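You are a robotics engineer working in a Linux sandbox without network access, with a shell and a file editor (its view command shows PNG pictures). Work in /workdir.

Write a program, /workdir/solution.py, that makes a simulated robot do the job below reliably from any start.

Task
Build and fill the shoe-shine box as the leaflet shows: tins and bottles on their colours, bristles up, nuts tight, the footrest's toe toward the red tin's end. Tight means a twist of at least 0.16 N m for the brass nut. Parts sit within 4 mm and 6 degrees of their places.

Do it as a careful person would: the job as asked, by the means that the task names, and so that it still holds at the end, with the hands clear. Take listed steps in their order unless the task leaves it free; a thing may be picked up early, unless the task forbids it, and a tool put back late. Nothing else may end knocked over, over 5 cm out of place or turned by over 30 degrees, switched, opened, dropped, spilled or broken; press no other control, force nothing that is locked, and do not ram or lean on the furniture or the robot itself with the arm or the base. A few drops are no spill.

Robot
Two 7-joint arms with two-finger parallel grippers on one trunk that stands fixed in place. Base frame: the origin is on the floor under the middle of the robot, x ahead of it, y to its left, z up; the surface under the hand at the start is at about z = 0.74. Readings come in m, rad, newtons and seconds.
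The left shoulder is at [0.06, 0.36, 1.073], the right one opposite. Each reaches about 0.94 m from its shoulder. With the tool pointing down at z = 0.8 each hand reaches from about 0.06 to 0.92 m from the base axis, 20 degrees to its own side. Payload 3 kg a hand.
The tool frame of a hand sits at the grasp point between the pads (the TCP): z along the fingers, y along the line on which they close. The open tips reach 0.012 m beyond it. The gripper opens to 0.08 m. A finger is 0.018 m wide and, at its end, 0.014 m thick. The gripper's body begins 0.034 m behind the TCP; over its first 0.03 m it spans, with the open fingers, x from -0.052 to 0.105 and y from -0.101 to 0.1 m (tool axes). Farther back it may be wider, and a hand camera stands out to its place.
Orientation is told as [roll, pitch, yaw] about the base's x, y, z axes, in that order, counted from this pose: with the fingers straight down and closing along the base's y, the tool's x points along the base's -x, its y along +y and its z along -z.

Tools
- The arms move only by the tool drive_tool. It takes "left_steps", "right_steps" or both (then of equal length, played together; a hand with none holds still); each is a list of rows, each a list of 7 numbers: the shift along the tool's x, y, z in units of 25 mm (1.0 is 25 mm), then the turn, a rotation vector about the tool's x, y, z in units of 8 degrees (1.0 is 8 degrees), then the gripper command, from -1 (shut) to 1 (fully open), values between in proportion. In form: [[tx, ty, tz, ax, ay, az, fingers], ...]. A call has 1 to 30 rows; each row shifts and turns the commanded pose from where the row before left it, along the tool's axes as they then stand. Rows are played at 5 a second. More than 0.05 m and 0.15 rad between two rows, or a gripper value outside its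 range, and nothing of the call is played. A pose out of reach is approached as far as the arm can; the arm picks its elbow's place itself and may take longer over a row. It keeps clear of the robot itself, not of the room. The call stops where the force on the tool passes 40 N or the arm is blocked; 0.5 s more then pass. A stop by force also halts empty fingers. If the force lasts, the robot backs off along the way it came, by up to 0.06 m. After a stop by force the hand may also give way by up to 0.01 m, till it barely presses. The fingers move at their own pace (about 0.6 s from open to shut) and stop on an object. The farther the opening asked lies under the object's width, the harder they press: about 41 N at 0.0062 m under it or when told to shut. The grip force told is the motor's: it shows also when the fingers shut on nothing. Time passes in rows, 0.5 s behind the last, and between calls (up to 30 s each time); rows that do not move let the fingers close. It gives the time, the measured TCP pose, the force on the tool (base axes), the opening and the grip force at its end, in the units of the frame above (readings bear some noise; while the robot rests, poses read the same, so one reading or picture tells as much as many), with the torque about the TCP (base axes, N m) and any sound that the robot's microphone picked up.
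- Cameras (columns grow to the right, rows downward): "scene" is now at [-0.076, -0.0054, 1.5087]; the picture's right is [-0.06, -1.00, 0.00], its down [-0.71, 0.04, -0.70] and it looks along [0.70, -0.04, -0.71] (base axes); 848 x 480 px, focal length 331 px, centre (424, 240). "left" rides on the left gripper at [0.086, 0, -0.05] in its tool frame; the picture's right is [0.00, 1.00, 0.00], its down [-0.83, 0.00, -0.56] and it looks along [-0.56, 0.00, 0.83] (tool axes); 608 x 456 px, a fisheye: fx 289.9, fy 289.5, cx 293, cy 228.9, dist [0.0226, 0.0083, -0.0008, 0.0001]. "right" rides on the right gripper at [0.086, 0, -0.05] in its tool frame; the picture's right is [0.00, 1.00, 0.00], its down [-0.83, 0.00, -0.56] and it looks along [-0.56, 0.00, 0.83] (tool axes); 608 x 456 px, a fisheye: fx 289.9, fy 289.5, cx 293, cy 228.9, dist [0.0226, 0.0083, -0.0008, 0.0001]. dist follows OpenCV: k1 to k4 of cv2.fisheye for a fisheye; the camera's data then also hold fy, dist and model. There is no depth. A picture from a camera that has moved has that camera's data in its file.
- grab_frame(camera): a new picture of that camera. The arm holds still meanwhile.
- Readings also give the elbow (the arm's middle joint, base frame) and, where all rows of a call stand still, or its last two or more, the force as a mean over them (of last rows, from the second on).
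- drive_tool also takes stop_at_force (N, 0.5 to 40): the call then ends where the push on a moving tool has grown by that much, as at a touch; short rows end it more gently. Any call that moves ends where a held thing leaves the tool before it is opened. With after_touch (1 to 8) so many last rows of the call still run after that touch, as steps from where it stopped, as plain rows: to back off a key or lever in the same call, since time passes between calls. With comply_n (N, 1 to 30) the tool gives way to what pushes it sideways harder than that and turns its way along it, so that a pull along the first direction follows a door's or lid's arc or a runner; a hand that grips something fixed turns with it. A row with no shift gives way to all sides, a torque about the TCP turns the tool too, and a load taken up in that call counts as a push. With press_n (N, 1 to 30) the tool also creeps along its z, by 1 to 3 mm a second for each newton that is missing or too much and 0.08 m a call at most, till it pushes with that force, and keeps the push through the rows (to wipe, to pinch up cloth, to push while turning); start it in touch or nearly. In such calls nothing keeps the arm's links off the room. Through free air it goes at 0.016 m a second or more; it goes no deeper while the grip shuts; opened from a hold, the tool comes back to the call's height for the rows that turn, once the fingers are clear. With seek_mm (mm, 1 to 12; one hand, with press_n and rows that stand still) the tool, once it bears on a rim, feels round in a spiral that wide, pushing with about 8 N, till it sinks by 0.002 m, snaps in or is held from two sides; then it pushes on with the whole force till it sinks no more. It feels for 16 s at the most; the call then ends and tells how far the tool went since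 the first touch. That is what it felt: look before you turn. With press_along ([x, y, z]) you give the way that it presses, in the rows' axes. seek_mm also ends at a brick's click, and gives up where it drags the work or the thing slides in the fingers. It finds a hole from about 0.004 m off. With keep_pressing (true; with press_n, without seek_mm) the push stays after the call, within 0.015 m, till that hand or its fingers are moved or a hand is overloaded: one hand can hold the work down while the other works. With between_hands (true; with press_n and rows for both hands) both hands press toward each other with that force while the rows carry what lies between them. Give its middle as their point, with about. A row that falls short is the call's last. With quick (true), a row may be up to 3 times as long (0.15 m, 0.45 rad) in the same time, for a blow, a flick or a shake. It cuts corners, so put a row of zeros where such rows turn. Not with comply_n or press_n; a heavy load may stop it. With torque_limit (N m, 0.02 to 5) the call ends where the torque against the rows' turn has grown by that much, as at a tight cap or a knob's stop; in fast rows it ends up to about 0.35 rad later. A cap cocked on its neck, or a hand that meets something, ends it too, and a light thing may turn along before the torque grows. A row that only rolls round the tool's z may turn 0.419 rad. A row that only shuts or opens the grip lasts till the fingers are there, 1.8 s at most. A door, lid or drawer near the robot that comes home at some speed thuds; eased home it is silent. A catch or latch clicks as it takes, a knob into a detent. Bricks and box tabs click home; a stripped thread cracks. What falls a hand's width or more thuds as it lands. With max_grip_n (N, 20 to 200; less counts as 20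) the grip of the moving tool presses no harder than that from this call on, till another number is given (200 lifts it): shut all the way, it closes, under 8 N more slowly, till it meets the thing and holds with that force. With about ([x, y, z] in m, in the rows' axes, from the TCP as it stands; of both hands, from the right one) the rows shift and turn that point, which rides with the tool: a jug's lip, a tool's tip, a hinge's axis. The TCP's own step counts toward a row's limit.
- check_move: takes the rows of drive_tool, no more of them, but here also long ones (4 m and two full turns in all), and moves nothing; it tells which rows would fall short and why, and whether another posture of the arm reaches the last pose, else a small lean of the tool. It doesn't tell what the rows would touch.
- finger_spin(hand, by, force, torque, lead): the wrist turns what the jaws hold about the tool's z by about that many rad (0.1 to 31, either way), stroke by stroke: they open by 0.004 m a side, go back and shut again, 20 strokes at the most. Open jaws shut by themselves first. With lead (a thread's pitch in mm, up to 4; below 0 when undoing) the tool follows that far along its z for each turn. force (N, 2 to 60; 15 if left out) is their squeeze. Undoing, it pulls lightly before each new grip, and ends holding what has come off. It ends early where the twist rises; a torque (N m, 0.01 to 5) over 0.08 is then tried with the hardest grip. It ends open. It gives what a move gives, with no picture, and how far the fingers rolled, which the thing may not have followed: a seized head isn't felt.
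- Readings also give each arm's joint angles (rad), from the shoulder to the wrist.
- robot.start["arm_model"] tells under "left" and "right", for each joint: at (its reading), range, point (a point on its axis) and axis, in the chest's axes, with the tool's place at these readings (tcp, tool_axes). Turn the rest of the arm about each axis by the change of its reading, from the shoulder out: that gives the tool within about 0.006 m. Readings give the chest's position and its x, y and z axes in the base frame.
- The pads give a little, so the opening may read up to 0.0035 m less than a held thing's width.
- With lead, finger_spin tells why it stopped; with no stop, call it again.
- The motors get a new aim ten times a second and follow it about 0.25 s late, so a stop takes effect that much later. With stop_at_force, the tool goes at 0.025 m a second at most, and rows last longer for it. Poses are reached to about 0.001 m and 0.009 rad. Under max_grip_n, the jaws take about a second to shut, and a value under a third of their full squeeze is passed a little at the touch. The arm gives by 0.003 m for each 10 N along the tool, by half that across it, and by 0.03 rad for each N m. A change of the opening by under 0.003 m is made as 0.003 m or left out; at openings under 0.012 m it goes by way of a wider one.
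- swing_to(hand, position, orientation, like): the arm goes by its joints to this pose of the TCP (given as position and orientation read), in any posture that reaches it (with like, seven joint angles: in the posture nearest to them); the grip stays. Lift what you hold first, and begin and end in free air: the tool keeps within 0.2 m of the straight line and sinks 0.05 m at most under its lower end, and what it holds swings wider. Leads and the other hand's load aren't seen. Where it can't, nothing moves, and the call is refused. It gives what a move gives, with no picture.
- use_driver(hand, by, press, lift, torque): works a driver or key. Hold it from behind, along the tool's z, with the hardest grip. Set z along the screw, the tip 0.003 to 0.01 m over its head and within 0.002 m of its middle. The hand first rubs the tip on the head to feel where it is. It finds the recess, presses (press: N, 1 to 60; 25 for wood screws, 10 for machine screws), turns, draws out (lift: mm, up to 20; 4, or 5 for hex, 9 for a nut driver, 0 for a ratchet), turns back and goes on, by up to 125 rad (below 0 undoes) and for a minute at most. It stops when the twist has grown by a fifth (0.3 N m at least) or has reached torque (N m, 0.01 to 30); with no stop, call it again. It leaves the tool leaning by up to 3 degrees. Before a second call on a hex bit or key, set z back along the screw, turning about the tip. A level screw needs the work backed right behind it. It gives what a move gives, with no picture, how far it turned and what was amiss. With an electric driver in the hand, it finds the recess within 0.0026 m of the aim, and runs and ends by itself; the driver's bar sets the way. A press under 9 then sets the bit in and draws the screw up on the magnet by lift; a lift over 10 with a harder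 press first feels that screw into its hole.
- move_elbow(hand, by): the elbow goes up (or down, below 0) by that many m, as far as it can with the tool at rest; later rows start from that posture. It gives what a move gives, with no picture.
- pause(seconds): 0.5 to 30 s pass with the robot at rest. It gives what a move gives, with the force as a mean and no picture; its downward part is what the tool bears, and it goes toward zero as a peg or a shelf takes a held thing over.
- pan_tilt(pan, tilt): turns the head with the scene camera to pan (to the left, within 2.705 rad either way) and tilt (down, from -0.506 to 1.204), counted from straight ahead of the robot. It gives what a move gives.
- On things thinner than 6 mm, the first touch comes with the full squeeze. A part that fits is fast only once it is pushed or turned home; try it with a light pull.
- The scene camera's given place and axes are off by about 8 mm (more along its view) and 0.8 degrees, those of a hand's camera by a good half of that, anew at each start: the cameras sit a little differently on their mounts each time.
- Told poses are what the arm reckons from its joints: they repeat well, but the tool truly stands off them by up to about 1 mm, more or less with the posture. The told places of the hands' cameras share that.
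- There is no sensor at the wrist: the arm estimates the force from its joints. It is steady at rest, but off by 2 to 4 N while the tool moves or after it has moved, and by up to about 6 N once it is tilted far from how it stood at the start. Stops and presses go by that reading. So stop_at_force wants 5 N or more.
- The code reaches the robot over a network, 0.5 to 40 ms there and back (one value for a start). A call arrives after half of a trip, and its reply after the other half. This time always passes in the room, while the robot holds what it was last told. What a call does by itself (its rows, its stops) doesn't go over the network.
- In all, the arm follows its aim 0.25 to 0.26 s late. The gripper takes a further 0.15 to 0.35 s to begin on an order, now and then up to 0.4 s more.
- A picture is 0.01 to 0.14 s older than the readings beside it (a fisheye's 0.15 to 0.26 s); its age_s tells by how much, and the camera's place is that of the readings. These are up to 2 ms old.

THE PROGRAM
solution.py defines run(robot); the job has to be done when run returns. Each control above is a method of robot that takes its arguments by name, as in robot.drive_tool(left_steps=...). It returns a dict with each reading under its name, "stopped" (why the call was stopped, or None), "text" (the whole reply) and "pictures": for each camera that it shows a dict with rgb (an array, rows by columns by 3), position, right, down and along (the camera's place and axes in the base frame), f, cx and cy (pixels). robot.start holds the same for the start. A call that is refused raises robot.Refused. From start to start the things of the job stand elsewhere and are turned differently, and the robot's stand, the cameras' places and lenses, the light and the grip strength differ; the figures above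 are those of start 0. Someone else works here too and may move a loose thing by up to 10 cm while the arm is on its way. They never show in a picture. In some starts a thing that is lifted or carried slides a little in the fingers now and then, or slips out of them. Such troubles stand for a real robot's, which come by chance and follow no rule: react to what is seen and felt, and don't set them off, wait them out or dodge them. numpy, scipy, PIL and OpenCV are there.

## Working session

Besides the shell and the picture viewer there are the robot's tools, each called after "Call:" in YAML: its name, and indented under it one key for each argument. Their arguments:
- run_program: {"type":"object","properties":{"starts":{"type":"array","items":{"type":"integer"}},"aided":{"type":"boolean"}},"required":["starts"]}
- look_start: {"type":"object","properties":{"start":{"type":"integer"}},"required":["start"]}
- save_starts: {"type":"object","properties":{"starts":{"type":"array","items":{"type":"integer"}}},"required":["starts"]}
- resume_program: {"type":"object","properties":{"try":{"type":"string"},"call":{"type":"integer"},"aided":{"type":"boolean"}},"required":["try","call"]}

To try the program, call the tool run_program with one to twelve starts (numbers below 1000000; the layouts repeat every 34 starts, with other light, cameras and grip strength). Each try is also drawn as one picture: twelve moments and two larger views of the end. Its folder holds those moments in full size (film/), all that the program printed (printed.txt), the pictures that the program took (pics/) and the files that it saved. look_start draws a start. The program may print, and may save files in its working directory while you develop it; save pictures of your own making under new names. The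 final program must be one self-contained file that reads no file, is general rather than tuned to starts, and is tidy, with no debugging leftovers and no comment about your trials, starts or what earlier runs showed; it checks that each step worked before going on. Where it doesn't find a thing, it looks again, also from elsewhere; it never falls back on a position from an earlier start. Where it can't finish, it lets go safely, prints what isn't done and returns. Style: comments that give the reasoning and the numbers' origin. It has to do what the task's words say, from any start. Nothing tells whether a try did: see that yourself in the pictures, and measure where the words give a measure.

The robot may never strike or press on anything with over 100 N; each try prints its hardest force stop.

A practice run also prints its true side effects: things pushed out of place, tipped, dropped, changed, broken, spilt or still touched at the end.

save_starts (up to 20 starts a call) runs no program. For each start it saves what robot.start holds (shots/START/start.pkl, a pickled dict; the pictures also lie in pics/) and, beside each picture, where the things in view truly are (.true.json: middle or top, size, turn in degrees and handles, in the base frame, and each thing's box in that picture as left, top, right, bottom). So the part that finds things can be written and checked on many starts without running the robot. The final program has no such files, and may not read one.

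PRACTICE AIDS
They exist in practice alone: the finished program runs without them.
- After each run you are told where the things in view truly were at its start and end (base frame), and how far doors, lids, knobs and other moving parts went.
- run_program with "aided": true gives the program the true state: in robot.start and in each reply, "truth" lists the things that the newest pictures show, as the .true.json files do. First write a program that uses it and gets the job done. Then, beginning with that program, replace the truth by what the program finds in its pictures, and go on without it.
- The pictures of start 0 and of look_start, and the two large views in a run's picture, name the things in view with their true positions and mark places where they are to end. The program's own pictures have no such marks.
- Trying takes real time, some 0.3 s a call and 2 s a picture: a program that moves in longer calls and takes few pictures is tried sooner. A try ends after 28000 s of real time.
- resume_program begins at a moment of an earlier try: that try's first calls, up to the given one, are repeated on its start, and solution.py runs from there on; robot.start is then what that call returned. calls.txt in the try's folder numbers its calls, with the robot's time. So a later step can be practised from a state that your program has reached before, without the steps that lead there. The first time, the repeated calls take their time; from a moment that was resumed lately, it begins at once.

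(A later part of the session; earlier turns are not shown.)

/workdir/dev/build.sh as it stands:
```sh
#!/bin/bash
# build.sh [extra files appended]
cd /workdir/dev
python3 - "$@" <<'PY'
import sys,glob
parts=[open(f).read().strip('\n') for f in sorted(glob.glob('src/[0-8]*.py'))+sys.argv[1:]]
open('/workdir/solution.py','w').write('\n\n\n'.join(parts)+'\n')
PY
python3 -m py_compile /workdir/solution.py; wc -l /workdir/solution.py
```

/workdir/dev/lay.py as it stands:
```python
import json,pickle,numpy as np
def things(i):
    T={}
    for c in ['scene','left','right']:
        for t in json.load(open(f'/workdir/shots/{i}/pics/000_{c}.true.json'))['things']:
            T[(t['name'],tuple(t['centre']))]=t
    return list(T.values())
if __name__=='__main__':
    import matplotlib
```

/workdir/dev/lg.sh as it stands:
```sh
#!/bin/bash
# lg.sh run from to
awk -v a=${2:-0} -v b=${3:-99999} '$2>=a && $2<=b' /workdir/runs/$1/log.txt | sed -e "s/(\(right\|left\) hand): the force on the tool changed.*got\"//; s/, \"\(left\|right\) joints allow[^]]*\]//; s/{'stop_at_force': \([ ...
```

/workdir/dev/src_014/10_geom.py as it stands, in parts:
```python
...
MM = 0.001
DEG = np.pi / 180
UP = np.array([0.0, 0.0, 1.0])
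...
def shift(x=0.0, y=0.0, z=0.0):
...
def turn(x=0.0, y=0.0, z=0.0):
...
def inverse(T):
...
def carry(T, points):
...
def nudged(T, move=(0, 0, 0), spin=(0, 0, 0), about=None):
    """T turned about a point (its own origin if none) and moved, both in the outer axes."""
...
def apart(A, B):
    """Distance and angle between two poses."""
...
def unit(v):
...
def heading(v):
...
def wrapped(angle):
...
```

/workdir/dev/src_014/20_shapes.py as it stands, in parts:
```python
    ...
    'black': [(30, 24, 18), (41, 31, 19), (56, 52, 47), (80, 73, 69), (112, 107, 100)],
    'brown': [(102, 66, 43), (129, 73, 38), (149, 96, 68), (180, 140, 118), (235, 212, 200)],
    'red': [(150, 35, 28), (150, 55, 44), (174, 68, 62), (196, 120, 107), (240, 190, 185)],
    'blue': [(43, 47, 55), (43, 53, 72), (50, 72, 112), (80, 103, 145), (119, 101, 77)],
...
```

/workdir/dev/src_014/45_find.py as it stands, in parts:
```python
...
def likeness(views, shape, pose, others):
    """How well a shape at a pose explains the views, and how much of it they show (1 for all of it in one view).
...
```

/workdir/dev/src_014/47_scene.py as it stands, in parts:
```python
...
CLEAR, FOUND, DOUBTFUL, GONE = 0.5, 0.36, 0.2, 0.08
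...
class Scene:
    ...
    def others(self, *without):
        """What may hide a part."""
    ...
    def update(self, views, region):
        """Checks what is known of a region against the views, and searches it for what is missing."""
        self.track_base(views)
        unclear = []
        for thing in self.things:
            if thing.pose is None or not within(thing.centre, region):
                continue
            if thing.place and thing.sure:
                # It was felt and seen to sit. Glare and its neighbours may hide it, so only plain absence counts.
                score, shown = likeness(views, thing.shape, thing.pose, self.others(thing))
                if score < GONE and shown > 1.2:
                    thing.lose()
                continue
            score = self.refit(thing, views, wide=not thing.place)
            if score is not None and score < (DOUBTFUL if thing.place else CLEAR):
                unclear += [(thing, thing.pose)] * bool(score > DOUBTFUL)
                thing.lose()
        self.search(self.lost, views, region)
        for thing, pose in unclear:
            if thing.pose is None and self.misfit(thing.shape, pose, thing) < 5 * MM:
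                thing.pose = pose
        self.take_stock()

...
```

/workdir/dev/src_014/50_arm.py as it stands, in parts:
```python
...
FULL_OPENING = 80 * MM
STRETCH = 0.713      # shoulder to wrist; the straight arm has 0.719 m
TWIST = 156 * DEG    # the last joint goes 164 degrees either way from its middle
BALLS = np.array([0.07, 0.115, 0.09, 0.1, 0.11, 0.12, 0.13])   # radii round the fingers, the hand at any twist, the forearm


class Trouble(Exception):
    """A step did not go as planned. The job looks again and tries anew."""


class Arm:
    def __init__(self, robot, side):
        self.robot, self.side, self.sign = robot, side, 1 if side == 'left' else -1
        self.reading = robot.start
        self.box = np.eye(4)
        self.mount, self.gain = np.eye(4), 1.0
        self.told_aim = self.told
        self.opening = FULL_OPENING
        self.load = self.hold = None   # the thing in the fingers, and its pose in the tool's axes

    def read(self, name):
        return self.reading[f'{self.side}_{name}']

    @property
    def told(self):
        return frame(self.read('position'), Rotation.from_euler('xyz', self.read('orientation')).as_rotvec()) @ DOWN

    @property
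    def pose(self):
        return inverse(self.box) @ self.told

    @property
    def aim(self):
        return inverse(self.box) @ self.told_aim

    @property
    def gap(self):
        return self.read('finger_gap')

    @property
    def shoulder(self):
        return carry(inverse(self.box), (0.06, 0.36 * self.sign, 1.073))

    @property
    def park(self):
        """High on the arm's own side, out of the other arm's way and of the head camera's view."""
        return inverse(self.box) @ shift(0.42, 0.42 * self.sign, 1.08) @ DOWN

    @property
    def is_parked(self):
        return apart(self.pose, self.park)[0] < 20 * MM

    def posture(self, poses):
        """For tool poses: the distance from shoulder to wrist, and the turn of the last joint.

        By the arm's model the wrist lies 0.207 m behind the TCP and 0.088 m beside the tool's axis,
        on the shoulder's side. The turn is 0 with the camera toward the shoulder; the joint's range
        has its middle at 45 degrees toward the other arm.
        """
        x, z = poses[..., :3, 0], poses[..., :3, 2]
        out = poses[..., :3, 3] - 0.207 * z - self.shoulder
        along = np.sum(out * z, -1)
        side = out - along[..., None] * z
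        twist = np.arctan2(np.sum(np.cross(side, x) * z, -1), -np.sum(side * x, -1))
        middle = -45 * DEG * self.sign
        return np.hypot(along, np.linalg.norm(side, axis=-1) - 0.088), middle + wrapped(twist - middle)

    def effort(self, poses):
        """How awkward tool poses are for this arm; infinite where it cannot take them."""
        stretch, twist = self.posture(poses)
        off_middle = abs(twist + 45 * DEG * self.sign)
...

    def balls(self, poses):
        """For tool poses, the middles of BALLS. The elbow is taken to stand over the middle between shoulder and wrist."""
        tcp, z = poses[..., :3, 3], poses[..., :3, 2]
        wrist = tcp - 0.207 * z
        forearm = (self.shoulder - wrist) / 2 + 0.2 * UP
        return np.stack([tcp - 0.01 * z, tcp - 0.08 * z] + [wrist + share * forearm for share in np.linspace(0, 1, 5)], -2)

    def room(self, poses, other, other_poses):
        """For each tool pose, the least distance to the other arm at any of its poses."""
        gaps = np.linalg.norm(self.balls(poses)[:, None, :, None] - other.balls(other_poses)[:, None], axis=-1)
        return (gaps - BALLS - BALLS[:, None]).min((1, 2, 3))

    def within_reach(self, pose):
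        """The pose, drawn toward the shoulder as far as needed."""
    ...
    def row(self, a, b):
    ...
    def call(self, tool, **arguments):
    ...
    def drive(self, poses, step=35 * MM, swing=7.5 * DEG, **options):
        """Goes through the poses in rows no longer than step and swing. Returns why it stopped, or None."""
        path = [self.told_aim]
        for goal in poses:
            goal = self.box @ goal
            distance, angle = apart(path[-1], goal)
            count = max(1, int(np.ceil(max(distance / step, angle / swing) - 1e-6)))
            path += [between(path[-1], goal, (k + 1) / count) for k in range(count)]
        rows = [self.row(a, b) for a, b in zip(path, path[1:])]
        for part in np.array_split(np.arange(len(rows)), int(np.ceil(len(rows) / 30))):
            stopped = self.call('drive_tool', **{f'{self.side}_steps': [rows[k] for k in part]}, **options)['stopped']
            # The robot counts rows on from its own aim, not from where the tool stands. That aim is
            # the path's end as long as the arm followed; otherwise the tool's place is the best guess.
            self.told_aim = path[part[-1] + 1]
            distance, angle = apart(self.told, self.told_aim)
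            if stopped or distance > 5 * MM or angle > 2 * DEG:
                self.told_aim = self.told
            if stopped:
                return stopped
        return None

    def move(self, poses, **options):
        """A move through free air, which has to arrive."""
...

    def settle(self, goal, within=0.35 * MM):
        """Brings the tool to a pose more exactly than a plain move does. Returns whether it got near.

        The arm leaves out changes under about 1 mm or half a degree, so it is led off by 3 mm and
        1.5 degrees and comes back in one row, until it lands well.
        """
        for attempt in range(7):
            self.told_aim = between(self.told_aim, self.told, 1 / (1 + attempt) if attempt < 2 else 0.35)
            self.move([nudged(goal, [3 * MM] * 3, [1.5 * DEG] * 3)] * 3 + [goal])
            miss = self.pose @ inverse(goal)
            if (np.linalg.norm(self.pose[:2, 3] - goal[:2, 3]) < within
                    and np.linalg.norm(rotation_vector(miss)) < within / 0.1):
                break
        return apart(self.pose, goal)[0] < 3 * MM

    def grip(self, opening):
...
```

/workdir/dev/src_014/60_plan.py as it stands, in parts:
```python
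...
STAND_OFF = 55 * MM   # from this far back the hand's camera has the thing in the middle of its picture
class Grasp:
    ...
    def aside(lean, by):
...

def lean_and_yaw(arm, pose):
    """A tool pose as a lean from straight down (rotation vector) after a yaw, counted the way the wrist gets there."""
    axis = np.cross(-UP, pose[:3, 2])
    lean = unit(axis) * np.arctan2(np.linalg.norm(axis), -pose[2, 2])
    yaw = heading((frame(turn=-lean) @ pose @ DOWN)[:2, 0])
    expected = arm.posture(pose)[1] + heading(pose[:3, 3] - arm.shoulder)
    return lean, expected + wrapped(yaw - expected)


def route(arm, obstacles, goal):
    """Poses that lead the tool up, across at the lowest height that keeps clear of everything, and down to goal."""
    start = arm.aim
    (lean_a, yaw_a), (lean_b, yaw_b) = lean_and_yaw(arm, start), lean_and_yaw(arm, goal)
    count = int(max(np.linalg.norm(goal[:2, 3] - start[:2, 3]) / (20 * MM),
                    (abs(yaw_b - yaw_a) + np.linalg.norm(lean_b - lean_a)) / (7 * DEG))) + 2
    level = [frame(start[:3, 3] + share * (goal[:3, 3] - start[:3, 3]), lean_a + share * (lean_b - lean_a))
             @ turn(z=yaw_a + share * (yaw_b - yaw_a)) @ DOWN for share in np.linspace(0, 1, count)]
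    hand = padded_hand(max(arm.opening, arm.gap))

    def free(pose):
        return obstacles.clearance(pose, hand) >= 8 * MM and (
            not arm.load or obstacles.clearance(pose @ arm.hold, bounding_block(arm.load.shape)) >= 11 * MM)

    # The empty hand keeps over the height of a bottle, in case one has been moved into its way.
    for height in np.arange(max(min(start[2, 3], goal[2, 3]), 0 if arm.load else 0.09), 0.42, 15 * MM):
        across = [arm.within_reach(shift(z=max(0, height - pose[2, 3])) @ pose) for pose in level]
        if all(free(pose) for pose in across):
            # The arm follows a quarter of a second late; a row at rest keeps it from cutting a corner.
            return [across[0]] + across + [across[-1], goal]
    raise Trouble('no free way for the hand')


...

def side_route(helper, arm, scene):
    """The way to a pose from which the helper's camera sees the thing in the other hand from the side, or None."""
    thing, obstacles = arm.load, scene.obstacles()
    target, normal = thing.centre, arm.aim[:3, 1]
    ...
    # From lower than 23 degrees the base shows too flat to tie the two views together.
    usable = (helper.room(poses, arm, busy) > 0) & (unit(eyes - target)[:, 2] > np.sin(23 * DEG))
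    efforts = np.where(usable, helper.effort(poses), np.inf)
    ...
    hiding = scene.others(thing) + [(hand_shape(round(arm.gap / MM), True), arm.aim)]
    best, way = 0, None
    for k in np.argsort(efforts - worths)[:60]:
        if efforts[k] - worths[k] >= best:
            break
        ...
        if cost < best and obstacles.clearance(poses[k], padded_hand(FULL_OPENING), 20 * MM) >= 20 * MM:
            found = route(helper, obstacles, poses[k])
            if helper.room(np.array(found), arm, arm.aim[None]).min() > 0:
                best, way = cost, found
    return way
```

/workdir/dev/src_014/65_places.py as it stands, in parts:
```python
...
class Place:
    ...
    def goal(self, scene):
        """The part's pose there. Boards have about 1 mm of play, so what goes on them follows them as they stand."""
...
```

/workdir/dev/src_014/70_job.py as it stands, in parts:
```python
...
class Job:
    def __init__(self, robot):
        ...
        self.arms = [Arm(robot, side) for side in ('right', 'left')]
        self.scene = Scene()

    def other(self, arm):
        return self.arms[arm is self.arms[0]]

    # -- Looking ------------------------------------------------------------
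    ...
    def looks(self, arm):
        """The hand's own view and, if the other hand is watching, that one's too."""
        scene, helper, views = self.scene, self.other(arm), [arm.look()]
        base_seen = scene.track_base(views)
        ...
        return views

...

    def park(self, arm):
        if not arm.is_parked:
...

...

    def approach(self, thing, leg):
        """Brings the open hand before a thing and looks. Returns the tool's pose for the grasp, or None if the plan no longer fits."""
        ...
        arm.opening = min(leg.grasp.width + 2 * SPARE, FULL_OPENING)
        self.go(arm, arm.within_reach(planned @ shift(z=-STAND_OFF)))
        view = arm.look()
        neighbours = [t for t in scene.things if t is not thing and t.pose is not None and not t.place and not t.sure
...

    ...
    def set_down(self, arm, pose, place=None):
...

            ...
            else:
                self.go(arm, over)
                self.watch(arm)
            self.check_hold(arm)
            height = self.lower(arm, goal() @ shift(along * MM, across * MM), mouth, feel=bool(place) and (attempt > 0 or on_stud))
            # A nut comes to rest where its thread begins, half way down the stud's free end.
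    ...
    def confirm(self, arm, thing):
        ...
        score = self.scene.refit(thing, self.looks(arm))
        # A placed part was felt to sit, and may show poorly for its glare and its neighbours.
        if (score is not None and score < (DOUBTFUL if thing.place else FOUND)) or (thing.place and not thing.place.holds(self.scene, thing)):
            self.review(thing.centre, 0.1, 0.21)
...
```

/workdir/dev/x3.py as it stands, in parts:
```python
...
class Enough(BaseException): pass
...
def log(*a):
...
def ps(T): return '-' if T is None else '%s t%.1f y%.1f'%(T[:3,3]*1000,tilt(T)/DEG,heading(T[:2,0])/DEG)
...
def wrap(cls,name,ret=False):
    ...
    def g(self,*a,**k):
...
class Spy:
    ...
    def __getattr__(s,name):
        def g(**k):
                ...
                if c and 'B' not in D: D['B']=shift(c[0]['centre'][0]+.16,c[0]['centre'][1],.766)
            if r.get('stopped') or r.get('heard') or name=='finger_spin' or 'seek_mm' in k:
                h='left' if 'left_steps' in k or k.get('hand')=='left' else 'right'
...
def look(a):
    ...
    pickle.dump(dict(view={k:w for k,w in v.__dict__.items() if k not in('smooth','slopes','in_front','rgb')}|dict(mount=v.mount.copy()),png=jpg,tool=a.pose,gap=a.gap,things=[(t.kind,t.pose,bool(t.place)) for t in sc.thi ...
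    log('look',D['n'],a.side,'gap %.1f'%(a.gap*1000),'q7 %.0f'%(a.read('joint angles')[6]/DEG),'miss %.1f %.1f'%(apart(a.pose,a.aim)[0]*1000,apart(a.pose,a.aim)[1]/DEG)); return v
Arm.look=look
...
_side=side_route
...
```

```bash
cd /workdir/dev; python3 - <<'E'
import re
p='src/50_arm.py'; s=open(p).read()
s=s.replace('''BALLS = np.array([0.07, 0.115, 0.09, 0.1, 0.11, 0.12, 0.13])   # radii round the fingers, the hand at any twist, the forearm
''','''BALLS = np.array([0.07, 0.115, 0.09, 0.1, 0.11, 0.12, 0.13])   # radii round the fingers, the hand at any twist, the forearm
HIGH = 0.36          # from this height a held end board swings clear of the finished box
ELBOW_UP = [0.0, -0.2, 0.0, 2.3, 0.0, 1.0, 0.0]   # joint angles of a hand that points down before its shoulder
SHORT = 'it fell short of its aim'
''')
s=s.replace('''class Arm:
    def __init__(self, robot, side):
        self.robot, self.side, self.sign = robot, side, 1 if side == 'left' else -1
''','''def across(v, axis):
    return v - axis * np.sum(v * axis, -1, keepdims=True)


class Arm:
    def __init__(self, robot, side):
        self.robot, self.side, self.sign = robot, side, 1 if side == 'left' else -1
        self.other = None
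''')
a=s.index('    def posture(self, poses):'); b=s.index('    def balls(self, poses):')
s=s[:a]+'''    @property
    def twist(self):
        """The last joint's turn: 0 with the camera toward the arm. Its range has its middle at 45 degrees toward the other arm."""
        return self.sign * self.read('joint angles')[6]

    def posture(self, poses):
        """For tool poses, with the elbow up: the distance from shoulder to wrist, the twist, and the wrist's bend.

        By the arm's model the wrist lies 0.207 m behind the TCP and 0.088 m beside the tool's axis. Upper arm and
        forearm are 0.327 and 0.393 m long, and the forearm's axis dips 12 degrees more than the line between its ends.
        """
        x, z = poses[..., :3, 0], poses[..., :3, 2]
        out = poses[..., :3, 3] - 0.207 * z - self.shoulder
        wrist = out - 0.088 * unit(across(out, z))
        stretch = np.linalg.norm(wrist, axis=-1, keepdims=True)
        dip = (np.arccos(np.clip((stretch ** 2 + 0.393 ** 2 - 0.327 ** 2) / (2 * 0.393 * stretch), -1, 1))
               + 12 * DEG - np.arcsin(wrist[..., 2:] / stretch))
        level = unit(across(wrist, UP))
        bend = np.arcsin(np.sum(z * (-level * np.sin(dip) - UP * np.cos(dip)), -1))
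        # When the tool leans sideways, the elbow takes about a third of that on itself and the wrist the rest.
        side = across(0.7 * (level * np.cos(dip) - UP * np.sin(dip)) + 0.3 * unit(out), z)
        twist = np.arctan2(np.sum(np.cross(side, x) * z, -1), -np.sum(side * x, -1))
        middle = -45 * DEG * self.sign
        return stretch[..., 0], middle + wrapped(twist - middle), bend

    def effort(self, poses):
        """How awkward tool poses are for this arm; infinite where it cannot take them.

        A wrist that is nearly straight flips over at the least lean to a side, and then hangs at its joints' ends.
        """
        stretch, twist, bend = self.posture(poses)
        off_middle = abs(twist + 45 * DEG * self.sign)
        lean = np.arccos(np.clip(-poses[..., 2, 2], -1, 1))
        effort = ((np.maximum(stretch - 0.67, 0) / 0.03) ** 2 + (off_middle / (135 * DEG)) ** 6 + (lean / (50 * DEG)) ** 2
                  + (np.maximum(25 * DEG - bend, 0) / (17 * DEG)) ** 2)
        possible = (stretch < STRETCH) & (off_middle < TWIST) & (lean < 62 * DEG) & (bend > -15 * DEG)
        possible[possible] = self.room(poses[possible], self.other.park[None]) > 0
        return np.where(possible, effort, np.inf)

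'''+s[b:]
s=s.replace('''    def room(self, poses, other, other_poses):
        """For each tool pose, the least distance to the other arm at any of its poses."""
        gaps = np.linalg.norm(self.balls(poses)[:, None, :, None] - other.balls(other_poses)[:, None], axis=-1)
''','''    def room(self, poses, other_poses):
        """For each tool pose, the least distance to the other arm at any of its poses."""
        gaps = np.linalg.norm(self.balls(poses)[:, None, :, None] - self.other.balls(other_poses)[:, None], axis=-1)
''')
s=s.replace('''            if stopped:
                return stopped
        return None
''','''            if stopped or distance > 12 * MM or angle > 5 * DEG:
                return stopped or SHORT
        return None
''')
s=s.replace('''    def settle(self, goal, within=0.35 * MM):''','''    def raise_elbow(self):
        """The elbow stays wherever leaning moves have left it. It is put back up once it has swung 30 degrees aside."""
        side = carry(turn(z=self.twist), (0.088, 0, -0.207))
        line = unit(carry(self.pose, side) - self.shoulder)
        elbow = carry(inverse(self.box), self.read('elbow')) - self.shoulder
        if unit(across(elbow, line)) @ unit(across(UP, line)) < np.cos(30 * DEG):
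            self.call('move_elbow', hand=self.side, by=0.3)

    def unwind(self):
        """Parks the arm from any posture, by its joints."""
        for _ in range(12):
            # With a joint at its end, each call plays only one row.
            if self.pose[2, 3] < HIGH - 12 * MM:
                self.drive([self.within_reach(shift(z=HIGH - self.aim[2, 3]) @ self.aim)], stop_at_force=20)
        over = self.box @ shift(z=HIGH - self.park[2, 3]) @ self.park
        stopped = self.call('swing_to', hand=self.side, position=over[:3, 3].tolist(), orientation=[0, 0, 0], like=ELBOW_UP)['stopped']
        self.told_aim = self.told
        if stopped:
            raise Trouble(f'the {self.side} arm was stopped: {stopped}')
        self.move([self.park])

    def settle(self, goal, within=0.35 * MM):''')
s=s.replace('''        The arm leaves out changes under about 1 mm or half a degree, so it is led off by 3 mm and
        1.5 degrees and comes back in one row, until it lands well.
        """
        for attempt in range(7):''','''        The arm leaves out changes under about 1 mm or half a degree, so it is led off by 3 mm and
        1.5 degrees, toward its shoulder, and comes back in one row, until it lands well.
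        """
        off = nudged(goal, np.array([-3, 3 * self.sign, 3]) * MM, np.array([-1.5 * self.sign, -1.5, 1.5]) * DEG)
        for attempt in range(7):''')
s=s.replace('''self.move([nudged(goal, [3 * MM] * 3, [1.5 * DEG] * 3)] * 3 + [goal])''','''self.move([off] * 3 + [goal])''')
open(p,'w').write(s)
E
cat > x4.py <<'E'
np.set_printoptions(suppress=True,precision=1,linewidth=200)
def run(robot):
    arms=[Arm(robot,s) for s in('right','left')]
    arms[0].other,arms[1].other=arms[::-1]
    for a in arms: a.box=shift(.755,-.09,.766); a.opening=a.gap
    a=arms[0]
    def show(w):
        r=a.reading
        print(w,r['time'],np.array(a.read('joint angles'))/DEG,np.array(a.read('elbow'))*1000,a.pose[:3,3]*1000,np.array(apart(a.pose,a.aim))/(MM,DEG),r['stopped'],{k:v for k,v in r.items() if not k.startswith(('left_','right_','chest','truth','pictures','text','head','time','stopped'))})
    show('start')
    a.raise_elbow(); show('elbow')
    print(a.drive([shift(z=.02)@a.aim])); show('up')
    a.unwind(); show('unwound')
    print(a.reading['text'][:300])
    a.call('move_elbow',hand='right',by=-.1); show('down')
    a.raise_elbow(); show('elbow')
    a.move([shift(x=.02)@a.aim]); show('moved')
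E
./build.sh x4.py
```

```text
2087 /workdir/solution.py
```

Call:
resume_program:
  try: "014_start61"
  call: 477

```text
start 61: the program ran to its end; ended at 977 s after 18 calls; force stops 0; side effects: none; picture: runs/015_start61/film.png
truly, at the start (base frame, m): side board middle [0.64, 0.21, 0.773], turned -90.0 degrees; end board middle [0.76, 0.165, 0.821], turned -90.0 degrees; side board middle [0.69, 0.21, 0.773], turned -90.0 degrees; end board middle [0.845, 0.265, 0.821], turned -90.0 degrees; pale divider middle [0.59, 0.21, 0.768], turned -90.0 degrees; small black polish tin middle [0.542, -0.345, 0.76], turned -87.0 degrees; small brown polish tin middle [0.665, -0.393, 0.763], turned -90.0 degrees; small red polish tin middle [0.674, -0.514, 0.763], turned -127.0 degrees; white lotion bottle middle [0.938, -0.362, 0.754], turned -91.0 degrees; blue lotion bottle middle [0.827, -0.391, 0.791], turned 144.0 degrees; round dauber middle [0.559, -0.447, 0.781], turned -8.0 degrees; buffing brush middle [0.84, -0.465, 0.768], turned -90.0 degrees; bridge board middle [0.595, -0.09, 0.769], turned -90.0 degrees; cast footrest middle [0.755, -0.431, 0.778], turned -90.0 degrees; brass nut middle [0.613, -0.331, 0.76], turned -64.0 degrees; brass nut middle [0.8, -0.311, 0.76], turned -165.0 degrees
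truly, at the end (base frame, m): side board middle [0.831, -0.09, 0.788], turned -90.0 degrees; end board middle [0.76, 0.165, 0.821], turned -90.0 degrees; side board middle [0.679, -0.091, 0.788], turned -90.0 degrees; end board middle [0.845, 0.265, 0.821], turned -90.0 degrees; pale divider middle [0.755, -0.09, 0.783], turned -90.0 degrees; small black polish tin middle [0.719, -0.017, 0.778], turned -9.0 degrees; small brown polish tin middle [0.718, -0.089, 0.778], turned -116.0 degrees; small red polish tin middle [0.718, -0.163, 0.778], turned -89.0 degrees; white lotion bottle middle [0.797, -0.002, 0.806], turned -49.0 degrees; blue lotion bottle middle [0.795, -0.047, 0.806], turned 120.0 degrees; round dauber middle [0.796, -0.09, 0.796], turned 27.0 degrees; buffing brush middle [0.793, -0.155, 0.783], turned -90.0 degrees; bridge board middle [0.595, -0.09, 0.769], turned -90.0 degrees; cast footrest middle [0.755, -0.431, 0.778], turned -90.0 degrees; brass nut middle [0.613, -0.331, 0.76], turned -64.0 degrees; brass nut middle [0.8, -0.311, 0.76], turned -165.0 degrees
5, 0.1295, 0.0572]], 'axis': [[0.0, 0.0, -1.0], [0.3823, 0.9241, 0.0], [0.0874, -0.0361, -0.9955], [0.4597, 0.888, 0.0081], [-0.7218, 0.3683, 0.586], [0.4546, 0.8907, 0.0001], [0.0001, -0.0001, 1.0]], 'slides': [False, False, False, False, False, False, False], 'tcp': [0.5035, 0.1295, -0.0428], 'tool_axes': [[-1.0, -0.001, 0.0001], [-0.001, 1.0, 0.0001], [-0.0001, 0.0001, -1.0]]}, 'right': {'at': [0.00925, -0.15987, 0.07732, 2.32199, 0.01518, 0.97965, 0.07732], 'range': [[-2.86234, 2.86234], [-1.72788, 1.72788], [-2.86234, 2.86234], [0.10472, 3.03687], [-2.86234, 2.86234], [-0.57596, 3.12414], [-3.64774, 2.07694]], 'point': [[0.06, -0.36, 0.0], [0.06, -0.36, 0.0], [0.0097, -0.3605, 0.312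], [0.0908, -0.3533, 0.3251], [0.4544, -0.324, 0.1794], [0.4544, -0.324, 0.1794], [0.5421, -0.3172, 0.0723]], 'axis': [[0.0, 0.0, 1.0], [-0.0092, 1.0, 0.0], [-0.1593, -0.0015, 0.9872], [-0.0855, 0.9963, -0.0123], [0.8276, 0.0641, -0.5577], [-0.077, 0.997, 0.0003], [-0.0005, 0.0003, -1.0]], 'slides': [False, False, False, False, False, False, False], 'tcp': [0.542, -0.3171, -0.0277], 'tool_axes': [[-1.0, 0.0002, 0.0005], [0.0002, 1.0, 0.0003], [-0.0005, 0.0003, -1.0]]}}}
None
up 956.5 [-118.6  -28.5  129.9  120.9  -86.2  -32.9  118.4] [ 210.1 -216.9 1325.1] [-172.7   27.4  184.2] [0. 0.] None {'right hand out of reach, approached as far as the arm can': 'row 1 (row 1: joint 6, 7 at its end (1 is at the shoulder); short by 0.012 m and 0.017 rad)', "right joints allow a turn about the tool's z of": [0.0, -5.585]}
unwound 972.2 [ -7.8 -33.3  -1.6 149.4  -0.9  64.   -9.1] [ -44.1 -348.2 1382.2] [-336.1 -330.5  314.3] [1.2 0.3] None {"right joints allow a turn about the tool's z of": [3.142, -4.363]}
time: 972.2
left_position: [0.4209, 0.4196, 1.0822]
left_orientation: [0.002, 0.005, 0.0]
left_wrist_force: [0.9, -2.0, -0.1]
left_torque: [0.06, -0.27, 0.09]
left_finger_gap: 0.0124
left_grasp_force: 0.0
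left_joint angles: [-0.372, -0.585, 0.19, 2.595, 0.112, 1.129, -0.26]
left_elbow: [-0.034, 0.30
down 974.2 [ 53.4 -57.2 -51.6 146.1 -41.7  81.   26.8] [ -30.1 -589.  1287.2] [-335.9 -330.   314.7] [1.1 0.3] None {}
elbow 976.3 [ -7.3 -33.2  -2.1 149.3  -1.1  64.1  -8.8] [ -44.  -350.  1382.9] [-335.3 -330.2  314.8] [0.9 0.3] None {'right hand out of reach, approached as far as the arm can': 'row 1'}
moved 977.1 [ -6.9 -29.3  -2.  146.4  -1.   63.   -8.5] [ -22.1 -353.  1388.9] [-315.5 -330.3  314.3] [0.7 0.3] None {"right joints allow a turn about the tool's z of": [3.142, -4.363]}
```

```bash
cd /workdir/dev; grep -n "raise_elbow\|def unwind\|SHORT" src/*.py; python3 - <<'E'
p='src/60_plan.py'; s=open(p).read()
s=s.replace('''def lean_and_yaw(arm, pose):
    """A tool pose as a lean from straight down (rotation vector) after a yaw, counted the way the wrist gets there."""''','''def lean_and_yaw(arm, pose, twist):
    """A tool pose as a lean from straight down (rotation vector) after a yaw, counted the way the wrist gets to that twist."""''')
s=s.replace("expected = arm.posture(pose)[1] + heading(pose[:3, 3] - arm.shoulder)","expected = twist + heading(pose[:3, 3] - arm.shoulder)")
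s=s.replace("lean_and_yaw(arm, start), lean_and_yaw(arm, goal)","lean_and_yaw(arm, start, arm.twist), lean_and_yaw(arm, goal, arm.posture(goal)[1])")
s=s.replace('''def side_route(helper, arm, scene):
    """The way to a pose from which the helper's camera sees the thing in the other hand from the side, or None."""
    thing, obstacles = arm.load, scene.obstacles()''','''def side_view(arm, scene):
    """A pose from which the other hand's camera sees the thing in this one from the side, or None."""
    thing, helper, obstacles = arm.load, arm.other, scene.obstacles()''')
s=s.replace("helper.room(poses, arm, busy)","helper.room(poses, busy)")
s=s.replace('''    best, way = 0, None
''','''    best, chosen = 0, None
''')
s=s.replace('''            found = route(helper, obstacles, poses[k])
            if helper.room(np.array(found), arm, arm.aim[None]).min() > 0:
                best, way = cost, found
    return way''','''            if helper.room(route(helper, obstacles, poses[k]), arm.aim[None]).min() > 0:
                best, chosen = cost, poses[k]
    return chosen''')
s=s.replace("return [across[0]] + across + [across[-1], goal]","return np.array([raised[0], *raised, raised[-1], goal])")
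s=s.replace("across = [arm.within_reach(shift","raised = [arm.within_reach(shift").replace("for pose in across):","for pose in raised):")
open(p,'w').write(s)

p='src/70_job.py'; s=open(p).read()
s=s.replace('''        self.scene = Scene()

    def other(self, arm):
        return self.arms[arm is self.arms[0]]
''','''        self.arms[0].other, self.arms[1].other = self.arms[::-1]
        self.scene = Scene()
''')
s=s.replace("self.other(arm)","arm.other")
a=s.index('    def park(self, arm):'); b=s.index('    def approach(self, thing, leg):')
s=s[:a]+'''    def travel(self, arm, goal):
        """Takes a hand to a pose through free air. Returns False if its joints or the other arm do not let it."""
        arm.raise_elbow()
        way = route(arm, self.scene.obstacles(arm.load), goal)
        # The balls round the two arms are some 2 cm too large on either side.
        if arm.room(way, arm.other.pose[None]).min() < -40 * MM:
            return False
        stopped = arm.drive(way, step=25 * MM if arm.load else 35 * MM)
        if stopped not in (None, SHORT):
            raise Trouble(f'the {arm.side} arm was stopped: {stopped}')
        return not stopped

    def park(self, arm):
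        if not (arm.is_parked or self.travel(arm, arm.park)):
            arm.unwind()

    def go(self, arm, goal):
        """Like travel, after the other hand has made room, and with a second try from a fresh posture."""
        self.park(arm.other)
        if self.travel(arm, goal):
            return True
        arm.unwind()
        return self.travel(arm, goal)

    def watch(self, arm):
        """Has the other hand look on, since a hand's own camera cannot tell how far along its line of sight a thing has slid."""
        arm.other.opening = FULL_OPENING
        pose = side_view(arm, self.scene)
        if pose is not None and not self.travel(arm.other, pose):
            self.park(arm.other)

'''+s[b:]
s=s.replace('''        self.go(arm, arm.within_reach(planned @ shift(z=-STAND_OFF)))
        view = arm.look()''','''        if not self.go(arm, arm.within_reach(planned @ shift(z=-STAND_OFF))):
            scene.failures.append(planned)
            return None
        view = arm.look()''')
s=s.replace('''            else:
                self.go(arm, over)
                self.watch(arm)
''','''            elif self.go(arm, over):
                self.watch(arm)
            else:
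                raise Trouble(f'the hand does not get to where the {thing.kind} goes')
''')
s=s.replace('''        # A placed part was felt to sit, and may show poorly for its glare and its neighbours.
        if (score is not None and score < (DOUBTFUL if thing.place else FOUND))''','''        # A placed part was felt to sit, and may show poorly for glare, shade and its neighbours.
        if (score is not None and score < (GONE if thing.place else FOUND))''')
open(p,'w').write(s)

p='src/47_scene.py'; s=open(p).read()
s=s.replace('''                # It was felt and seen to sit. Glare and its neighbours may hide it, so only plain absence counts.
                score, shown = likeness(views, thing.shape, thing.pose, self.others(thing))
                if score < GONE and shown > 1.2:
''','''                # It was felt and seen to sit, so only plain absence counts. A tin cannot topple
                # out of its ring, and in the box's shade it hardly shows against the base.
                score, shown = likeness(views, thing.shape, thing.pose, self.others(thing))
                if score < GONE and shown > 1.2 and 'tin' not in thing.kind:
''')
s=s.replace("if score is not None and score < (DOUBTFUL if thing.place else CLEAR):","if score is not None and score < (GONE if thing.place else CLEAR):")
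open(p,'w').write(s)

p='src/20_shapes.py'; s=open(p).read()
s=s.replace("'brown': [(102, 66, 43),","'brown': [(55, 28, 13), (102, 66, 43),")
s=s.replace("'red': [(150, 35, 28),","'red': [(88, 26, 19), (118, 43, 33), (150, 35, 28),")
open(p,'w').write(s)
E
grep -n "side_route\|\.room(" src/*.py x3.py t21.py t28.py; cat t21.py
```

```text
src/50_arm.py:13:SHORT = 'it fell short of its aim'
src/50_arm.py:158:                return stopped or SHORT
src/50_arm.py:167:    def raise_elbow(self):
src/50_arm.py:175:    def unwind(self):
src/50_arm.py:103:        possible[possible] = self.room(poses[possible], self.other.park[None]) > 0
src/60_plan.py:274:    usable = (helper.room(poses, busy) > 0) & (unit(eyes - target)[:, 2] > np.sin(23 * DEG))
src/60_plan.py:285:            if helper.room(route(helper, obstacles, poses[k]), arm.aim[None]).min() > 0:
src/70_job.py:134:        if arm.room(way, arm.other.pose[None]).min() < -40 * MM:
x3.py:78:_side=side_route
x3.py:79:def side_route(h,a,sc):
t28.py:13:    w=side_route(h,a,sc)
from lib import *
from lay import things
class FR: start={'left_position':[0,0,0],'left_orientation':[0,0,0],'right_position':[0,0,0],'right_orientation':[0,0,0],'left_finger_gap':.03,'right_finger_gap':.03}
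def world(i):
    tr=things(i); c=[t for t in tr if t['name']=='bridge board'][0]['centre']; B=shift(c[0]+.16,c[1],.767)
    A=[Arm(FR,s) for s in ('right','left')]
    for a in A: a.box=B
    sc=Scene(); sc.leaflet.pose=shift(.165,0.03,-.026)
    f=glob.glob(f'/workdir/dev/s_*start{i}.pkl')
    if f:
        P,sc.leaflet.pose=pickle.load(open(f[0],'rb'))
        for t,(k,T) in zip(sc.things,P): t.pose=rested(t.shape,T)
        return A,sc,B
    for t in tr:
        k=NAMES[t['name']]; c=carry(inverse(B),t['centre'])+(0,0,.001)
        if any(w.kind==k and w.pose is not None and np.linalg.norm(w.centre-c)<.006 for w in sc.things): continue
        w=[w for w in sc.things if w.kind==k and w.pose is None][0]
        R=turn(z=t['yaw']*DEG)
        if t['tilt']>80: R=turn(y=t['tilt']*DEG) if c[0]>.1 else turn(x=t['tilt']*DEG)
        w.pose=frame(c)@R@frame(-w.shape.centre)
        if t['tilt']>80: sc.leaflet.pose=shift(.18,0.08,-.026)
    return A,sc,B
if __name__=='__main__':
  for i in map(int,sys.argv[1:]):
    A,sc,B=world(i); t=time.time(); out=[]; worst=0
    for step in leaflet_steps():
        while P:=[p for p in step if not p.filler(sc)]:
            t1=time.time(); place,th,L=choose_leg(A,sc,P); worst=max(worst,time.time()-t1)
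            if not L or len(out)>12: out.append(f'{place.kind}: NONE!!!'); th=[w for w in sc.things if w.kind==place.kind and not w.place][0]; th.pose=place.goal(sc); th.place=place; continue
            g=L.grasp.pose
            if L.cost>3.5 or not L.place or tilt(th.pose)>.2: out.append(f"{th.kind}:{L.arm.side[0]} {L.cost:.1f} t{tilt(th.pose)/DEG:.0f} g{(g[:3,3]*1000).round().astype(int).tolist()} l{np.arccos(-g[2,2])/DEG:.0f}"+('' if L.place else f' via{(L.goal[:2,3]*1000).round()} t{tilt(L.goal)/DEG:.0f}'))
            a=L.arm; a.told_aim=a.box@shift(z=.03)@L.start@g; a.load,a.hold,a.opening=th,inverse(g),0
            route(a,sc.obstacles(th),shift(z=(place.mouth if L.place else RACK_MOUTH)+HOVER)@L.goal@g)
            th.pose=L.goal; th.place=L.place
    print(i,B[:2,3],'%.0fs max %.0f'%(time.time()-t,worst),' | '.join(out),flush=True)
```

```bash
cd /workdir/dev; export OMP_NUM_THREADS=1 OPENBLAS_NUM_THREADS=1; python3 - <<'E'
s=open('x3.py').read()
s=s.replace('''_side=side_route
def side_route(h,a,sc):
    t0=time.time(); w=_side(h,a,sc); log('side','%.1fs'%(time.time()-t0),w and ps(w[-1])); return w''','''_side=side_view
def side_view(a,sc):
    t0=time.time(); w=_side(a,sc); log('side','%.1fs'%(time.time()-t0),ps(w)); return w
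wrap(Arm,'unwind')
_travel=Job.travel
def travel(j,a,g):
    r=_travel(j,a,g)
    if not r: log('NOTRAVEL',a.side,ps(g),ps(a.pose),np.round(np.array(a.read('joint angles'))/DEG))
    return r
Job.travel=travel''')
s=s.replace("if r.get('stopped') or r.get('heard') or name=='finger_spin' or 'seek_mm' in k:","if name=='move_elbow': log('elbow',k['hand'])\n            elif r.get('stopped') or r.get('heard') or name=='finger_spin' or 'seek_mm' in k or any('out of reach' in a for a in r):")
s=s.replace("'q7 %.0f'%(a.read('joint angles')[6]/DEG),","'q7 %.0f'%(a.read('joint angles')[6]/DEG),'model %.0f bend %.0f'%(a.sign*a.posture(a.pose)[1]/DEG,a.posture(a.pose)[2]/DEG),'q56',np.round(np.array(a.read('joint angles'))[4:6]/DEG),")
open('x3.py','w').write(s)
s=open('t21.py').read()
s=s.replace("    for a in A: a.box=B\n","    for a in A: a.box=B\n    A[0].other,A[1].other=A[::-1]\n")
s=s.replace("            route(a,sc","            a.reading={**a.reading,a.side+'_joint angles':[0]*6+[a.sign*a.posture(a.aim)[1]]}\n            route(a,sc")
s=s.replace('''l{np.arccos(-g[2,2])/DEG:.0f}"''','''l{np.arccos(-g[2,2])/DEG:.0f} b{L.arm.posture(L.start@g)[2]/DEG:.0f},{L.arm.posture(L.goal@g)[2]/DEG:.0f}"''')
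open('t21.py','w').write(s)
E
(python3 t21.py $(seq 0 16) > /tmp/a.txt 2>&1 &  python3 t21.py $(seq 17 33) > /tmp/b.txt 2>&1; wait); cat /tmp/a.txt /tmp/b.txt | cut -c1-520
```

```text
0 [ 0.655 -0.04 ] 44s max 26 dauber:r 3.3 t94 g[-7, 0, 7] l105 b32,20 via[-125. -368.] t94 | dauber:r 5.2 t94 g[-8, 0, 50] l45 b12,52
1 [ 0.655 -0.04 ] 5s max 1 
2 [0.755 0.01 ] 9s max 2 dauber:r 3.5 t93 g[-8, 0, 42] l45 b35,41 via[-130. -355.] t0 | side board:r 6.2 t0 g[-90, 0, 38] l30 b27,45 | nut:r 0.6 t0 g[0, 0, 17] l0 b23,25 via[-175. -130.] t0
3 [0.655 0.01 ] 10s max 5 white bottle:r 2.4 t90 g[-4, 0, 47] l100 b38,32 via[ -77. -235.] t90 | white bottle:l 4.5 t90 g[-4, 0, 69] l50 b8,28
4 [ 0.655 -0.14 ] 4s max 0 
5 [ 0.655 -0.04 ] 5s max 1 
6 [ 0.705 -0.14 ] 5s max 1 footrest:r 9.2 t57 g[-33, 0, 40] l40 b73,-4
7 [ 0.655 -0.09 ] 15s max 9 dauber:r 3.4 t94 g[8, 0, 34] l105 b40,41 via[ 100. -357.] t94 | dauber:r 3.4 t94 g[-8, 0, 42] l35 b31,56 | footrest:r 8.7 t58 g[-33, 0, 40] l40 b-4,87 via[   0. -340.] t0
8 [0.655 0.01 ] 7s max 1 brush:r 5.4 t0 g[32, 0, 21] l0 b35,45 | white bottle:r 5.2 t90 g[-4, 0, 69] l40 b44,43
9 [ 0.655 -0.04 ] 13s max 7 red tin:r 1.0 t25 g[0, 0, 21] l0 b29,31 | white bottle:r 2.7 t90 g[-4, 0, 33] l95 b47,21 via[-107. -295.] t90 | white bottle:l 3.5 t90 g[-4, 0, 69] l40 b15,31
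10 [ 0.755 -0.09 ] 15s max 7 brush:r 6.4 t0 g[32, 0, 21] l0 b62,55 | white bottle:r 7.3 t91 g[4, 0, 14] l120 b26,31 via[-153. -288.] t90 | white bottle:r 3.3 t90 g[-4, 0, 47] l45 b18,35 via[-130. -340.] t0 | end board:l 6.3 t0 g[-30, 0, 106] l40 b31,29 | nut:r 0.5 t0 g[0, 0, 15] l0 b22,27 via[-175.    5.] t0
11 [0.755 0.01 ] 7s max 2 side board:r 6.2 t0 g[-90, 0, 38] l30 b27,45 | nut:r 0.7 t0 g[0, 0, 17] l0 b22,33 via[-175.    5.] t0
12 [ 0.755 -0.14 ] 11s max 6 white bottle:r 3.8 t49 g[4, 0, 33] l80 b21,25 via[-108. -212.] t90 | white bottle:r 5.0 t90 g[-4, 0, 69] l40 b23,31
13 [0.655 0.01 ] 5s max 1 
14 [ 0.655 -0.09 ] 6s max 1 
15 [ 0.755 -0.14 ] 6s max 1 brush:r 10.0 t0 g[32, 0, 21] l30 b44,29 via[ -85. -265.] t0
16 [ 0.655 -0.14 ] 14s max 7 white bottle:r 2.6 t52 g[-4, 0, 33] l65 b29,29 via[  72. -197.] t90 | white bottle:r 3.4 t90 g[-4, 0, 47] l40 b23,43 via[   5. -220.] t0 | footrest:r 7.6 t49 g[-33, 0, 40] l30 b5,7
17 [ 0.655 -0.09 ] 5s max 1 footrest:r 6.7 t45 g[-33, 0, 40] l30 b7,77
18 [ 0.755 -0.09 ] 11s max 6 white bottle:r 3.4 t49 g[-4, 0, 47] l80 b24,22 via[-123. -333.] t90 | white bottle:r 6.2 t90 g[-4, 0, 69] l40 b17,37 | end board:l 6.3 t0 g[-30, 0, 106] l40 b31,29 | nut:r 0.6 t0 g[0, 0, 17] l0 b22,27 via[-175.    5.] t0
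19 [0.705 0.01 ] 8s max 3 nut:r 0.6 t0 g[0, 0, 15] l0 b16,28 via[-175.    5.] t0
20 [0.755 0.01 ] 19s max 11 brush:r 6.2 t0 g[0, 0, 17] l10 b67,53 | dauber:r 5.9 t94 g[7, 0, 7] l120 b29,64 via[-132. -205.] t94 | dauber:l 7.8 t94 g[-8, 0, 50] l35 b-10,23 | side board:r 6.2 t0 g[-90, 0, 38] l30 b27,45 | nut:r 0.7 t0 g[0, 0, 17] l0 b21,25 via[-175. -130.] t0
21 [0.655 0.01 ] 11s max 6 white bottle:r 2.6 t90 g[4, 0, 33] l95 b44,26 via[ -86. -180.] t90 | white bottle:l 3.3 t90 g[-4, 0, 69] l45 b40,30
22 [0.755 0.01 ] 7s max 2 brush:r 3.0 t27 g[0, 0, 17] l0 b42,62 | white bottle:r 4.3 t91 g[-4, 0, 69] l50 b48,28 via[-130. -190.] t0 | side board:r 6.2 t0 g[-90, 0, 38] l30 b27,45 | nut:r 0.6 t0 g[0, 0, 17] l0 b31,33 via[-175.    5.] t0
23 [ 0.705 -0.04 ] 6s max 1 dauber:r 3.5 t93 g[-8, 0, 42] l45 b44,32 via[ -85. -355.] t0
24 [ 0.655 -0.09 ] 5s max 1 black tin:l 1.7 t24 g[0, 0, 23] l10 b26,48
25 [0.655 0.01 ] 5s max 1 white bottle:r 6.6 t90 g[-4, 0, 69] l45 b45,37
26 [ 0.755 -0.04 ] 7s max 2 side board:r 3.6 t0 g[-75, 0, 38] l20 b35,52 | nut:r 0.7 t0 g[0, 0, 17] l0 b21,30 via[-175.    5.] t0
27 [ 0.755 -0.09 ] 25s max 13 white bottle:r 5.6 t90 g[4, 0, 14] l115 b29,41 via[ -63. -212.] t90 | white bottle:r 1.6 t90 g[4, 0, 47] l90 b31,26 via[ -77. -190.] t90 | white bottle:l 5.9 t90 g[-4, 0, 69] l35 b7,10 | end board:l 6.3 t0 g[-30, 0, 106] l40 b31,29 | nut:r 0.6 t0 g[0, 0, 17] l0 b23,27 via[-175.    5.] t0
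28 [ 0.755 -0.09 ] 8s max 2 brush:r 8.2 t0 g[-32, 0, 21] l0 b59,55 | end board:l 6.3 t0 g[-30, 0, 106] l40 b31,29 | nut:r 0.7 t0 g[0, 0, 17] l0 b20,27 via[-175.    5.] t0
29 [0.655 0.01 ] 6s max 1 
30 [ 0.655 -0.04 ] 21s max 13 dauber:r 3.2 t94 g[-7, 0, 7] l105 b33,31 via[-132. -220.] t94 | dauber:l 6.8 t94 g[-8, 0, 56] l35 b-2,10 | white bottle:r 3.2 t90 g[-4, 0, 47] l45 b43,34 via[ -85. -400.] t0
31 [ 0.755 -0.04 ] 6s max 2 side board:r 3.6 t0 g[-75, 0, 38] l20 b35,52 | nut:r 0.6 t0 g[0, 0, 17] l0 b23,30 via[-175.    5.] t0
32 [ 0.755 -0.09 ] 10s max 2 end board:l 6.3 t0 g[-30, 0, 106] l40 b31,29 | nut:r 0.7 t0 g[0, 0, 17] l0 b21,27 via[-175.    5.] t0
33 [ 0.755 -0.09 ] 13s max 7 white bottle:r 5.8 t90 g[4, 0, 14] l115 b29,36 via[-153. -167.] t90 | white bottle:r 6.7 t90 g[-4, 0, 69] l40 b11,37 | end board:l 6.3 t0 g[-30, 0, 106] l40 b31,29 | nut:r 0.6 t0 g[0, 0, 17] l0 b22,27 via[-175.    5.] t0
```

```bash
cd /workdir/dev; cat > x5.py <<'E'
np.set_printoptions(suppress=True,precision=3,linewidth=200)
def run(robot):
    r=robot.start
    side=min(('right','left'),key=lambda s:r[s+'_position'][2]+ 5*abs(r[s+'_finger_gap']-.04))
    a=Arm(robot,side); a.opening=a.gap
    def show(w):
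        a.call('pause',seconds=.6); r=a.reading
        print(w,'q7 %.1f'%(a.read('joint angles')[6]/DEG),'z %.4f gap %.4f grip %.0f'%(a.pose[2,3],a.gap,a.read('grasp_force')),a.read('torque'),r.get('heard') or '')
    show(side)
    a.grip(0); show('grip')
    t0=a.read('torque')[2]
    for k in range(14):
        a.drive([a.aim@turn(z=(1.5 if k<8 else 6)*DEG)]); show('turn')
        if abs(a.read('torque')[2]-t0)>.3: break
    for k in range(10):
        a.drive([a.aim@turn(z=-1.5*DEG)]); show('back')
E
./build.sh x5.py; W=200 ./lg.sh 014_start49 1040 1115 | head -20
```

```text
2102 /workdir/solution.py
 489 1048.1 * finger_spin {'stopped': 'TWIST', 'fingers rolled': 4.014, 'strokes': 4} [0.3, 1.0, 1.3] 0.0397
 497 1096.3 * finger_spin {'stopped': 'TWIST', 'fingers rolled': 4.625, 'strokes': 5} [0.2, 0.4, 1.6] 0.0406
 499 1112.0 * finger_spin {'stopped': 'TWIST', 'fingers rolled': 0.559, 'strokes': 2} [0.6, 0.6, 1.6] 0.0406
```

Call:
resume_program:
  try: "014_start49"
  call: 489

```text
start 49: the program ran to its end; ended at 1095 s after 51 calls; force stops 0; side effects: shine nut is still touched; picture: runs/016_start49/film.png
truly, at the start (base frame, m): side board middle [0.64, 0.16, 0.773], turned -90.0 degrees; end board middle [0.76, 0.115, 0.821], turned -90.0 degrees; side board middle [0.69, 0.16, 0.773], turned -90.0 degrees; end board middle [0.845, 0.215, 0.821], turned -90.0 degrees; pale divider middle [0.59, 0.16, 0.768], turned -90.0 degrees; small black polish tin middle [0.578, -0.349, 0.763], turned 104.0 degrees; small brown polish tin middle [0.665, -0.443, 0.763], turned -90.0 degrees; small red polish tin middle [0.665, -0.531, 0.763], turned -90.0 degrees; white lotion bottle middle [0.874, -0.365, 0.791], turned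 -85.0 degrees; blue lotion bottle middle [0.824, -0.395, 0.791], turned -33.0 degrees; round dauber middle [0.882, -0.473, 0.781], turned 73.0 degrees; buffing brush middle [0.845, -0.548, 0.768], turned 72.0 degrees; bridge board middle [0.595, -0.14, 0.769], turned -90.0 degrees; cast footrest middle [0.755, -0.481, 0.778], turned -90.0 degrees; brass nut middle [0.605, -0.434, 0.76], turned -145.0 degrees; brass nut middle [0.607, -0.578, 0.76], turned -66.0 degrees
truly, at the end (base frame, m): side board middle [0.831, -0.141, 0.788], turned -90.0 degrees; end board middle [0.756, -0.268, 0.836], turned -180.0 degrees; side board middle [0.68, -0.139, 0.788], turned -90.0 degrees; end board middle [0.755, -0.011, 0.836], turned 0.0 degrees; pale divider middle [0.756, -0.141, 0.783], turned -90.0 degrees; small black polish tin middle [0.719, -0.066, 0.778], turned 125.0 degrees; small brown polish tin middle [0.719, -0.139, 0.778], turned -56.0 degrees; small red polish tin middle [0.719, -0.212, 0.778], turned -47.0 degrees; white lotion bottle middle [0.796, -0.052, 0.806], turned -41.0 degrees; blue lotion bottle middle [0.797, -0.097, 0.806], turned -42.0 degrees; round dauber middle [0.796, -0.14, 0.796], turned 50.0 degrees; buffing brush middle [0.792, -0.206, 0.783], turned -90.0 degrees; bridge board middle [0.756, -0.14, 0.884], turned -89.0 degrees; cast footrest middle [0.755, -0.481, 0.778], turned -90.0 degrees; brass nut middle [0.605, -0.434, 0.76], turned -145.0 degrees; brass nut middle [0.756, -0.268, 0.899], turned -43.0 degrees
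right q7 -50.8 z 0.9123 gap 0.0397 grip 0 [-0.01, 0.2, 0.3] 
grip q7 -50.8 z 0.9123 gap 0.0256 grip 23 [-0.01, 0.19, 0.3] 
turn q7 -49.5 z 0.9123 gap 0.0256 grip 23 [0.09, 0.11, 0.5] 
turn q7 -48.1 z 0.9123 gap 0.0256 grip 23 [0.04, 0.12, 0.4] 
turn q7 -46.8 z 0.9123 gap 0.0259 grip 23 [-0.08, 0.13, 0.5] 
turn q7 -45.5 z 0.9123 gap 0.0259 grip 23 [-0.13, 0.1, 0.45] 
turn q7 -43.8 z 0.9122 gap 0.0262 grip 23 [-0.05, 0.24, 0.35] 
turn q7 -42.6 z 0.9122 gap 0.0262 grip 23 [-0.03, 0.23, 0.32] 
turn q7 -41.1 z 0.9122 gap 0.0262 grip 23 [-0.06, 0.19, 0.31] 
turn q7 -39.7 z 0.9122 gap 0.0262 grip 23 [-0.03, 0.22, 0.29] 
turn q7 -34.1 z 0.9122 gap 0.0262 grip 22 [0.06, 0.08, 0.25] 
turn q7 -28.5 z 0.9122 gap 0.0262 grip 23 [0.12, 0.14, 0.21] 
turn q7 -22.7 z 0.9122 gap 0.0256 grip 23 [0.02, -0.03, 0.21] 
turn q7 -17.7 z 0.9122 gap 0.0253 grip 23 [0.07, 0.05, 0.4] 
turn q7 -12.0 z 0.9122 gap 0.0259 grip 23 [0.15, 0.03, 0.39] 
turn q7 -6.4 z 0.9123 gap 0.0262 grip 22 [0.09, -0.05, 0.2] 
back q7 -7.3 z 0.9122 gap 0.0262 grip 23 [0.15, -0.05, 0.04] 
back q7 -8.6 z 0.9122 gap 0.0262 grip 23 [0.04, -0.02, 0.12] 
back q7 -10.1 z 0.9122 gap 0.0262 grip 23 [0.05, 0.05, 0.07] 
back q7 -11.7 z 0.9122 gap 0.0259 grip 23 [0.14, 0.08, 0.11] 
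back q7 -13.1 z 0.9122 gap 0.0259 grip 23 [-0.01, 0.1, 0.1] 
back q7 -14.3 z 0.9122 gap 0.0256 grip 23 [-0.01, 0.23, 0.09] 
back q7 -15.7 z 0.9122 gap 0.0256 grip 23 [0.12, 0.04, 0.12] 
back q7 -17.0 z 0.9122 gap 0.0253 grip 22 [0.07, -0.05, 0.1] 
back q7 -18.6 z 0.9122 gap 0.0253 grip 23 [-0.04, 0.02, -0.02] 
back q7 -19.8 z 0.9122 gap 0.0253 grip 23 [0.02, -0.03, -0.04]
```

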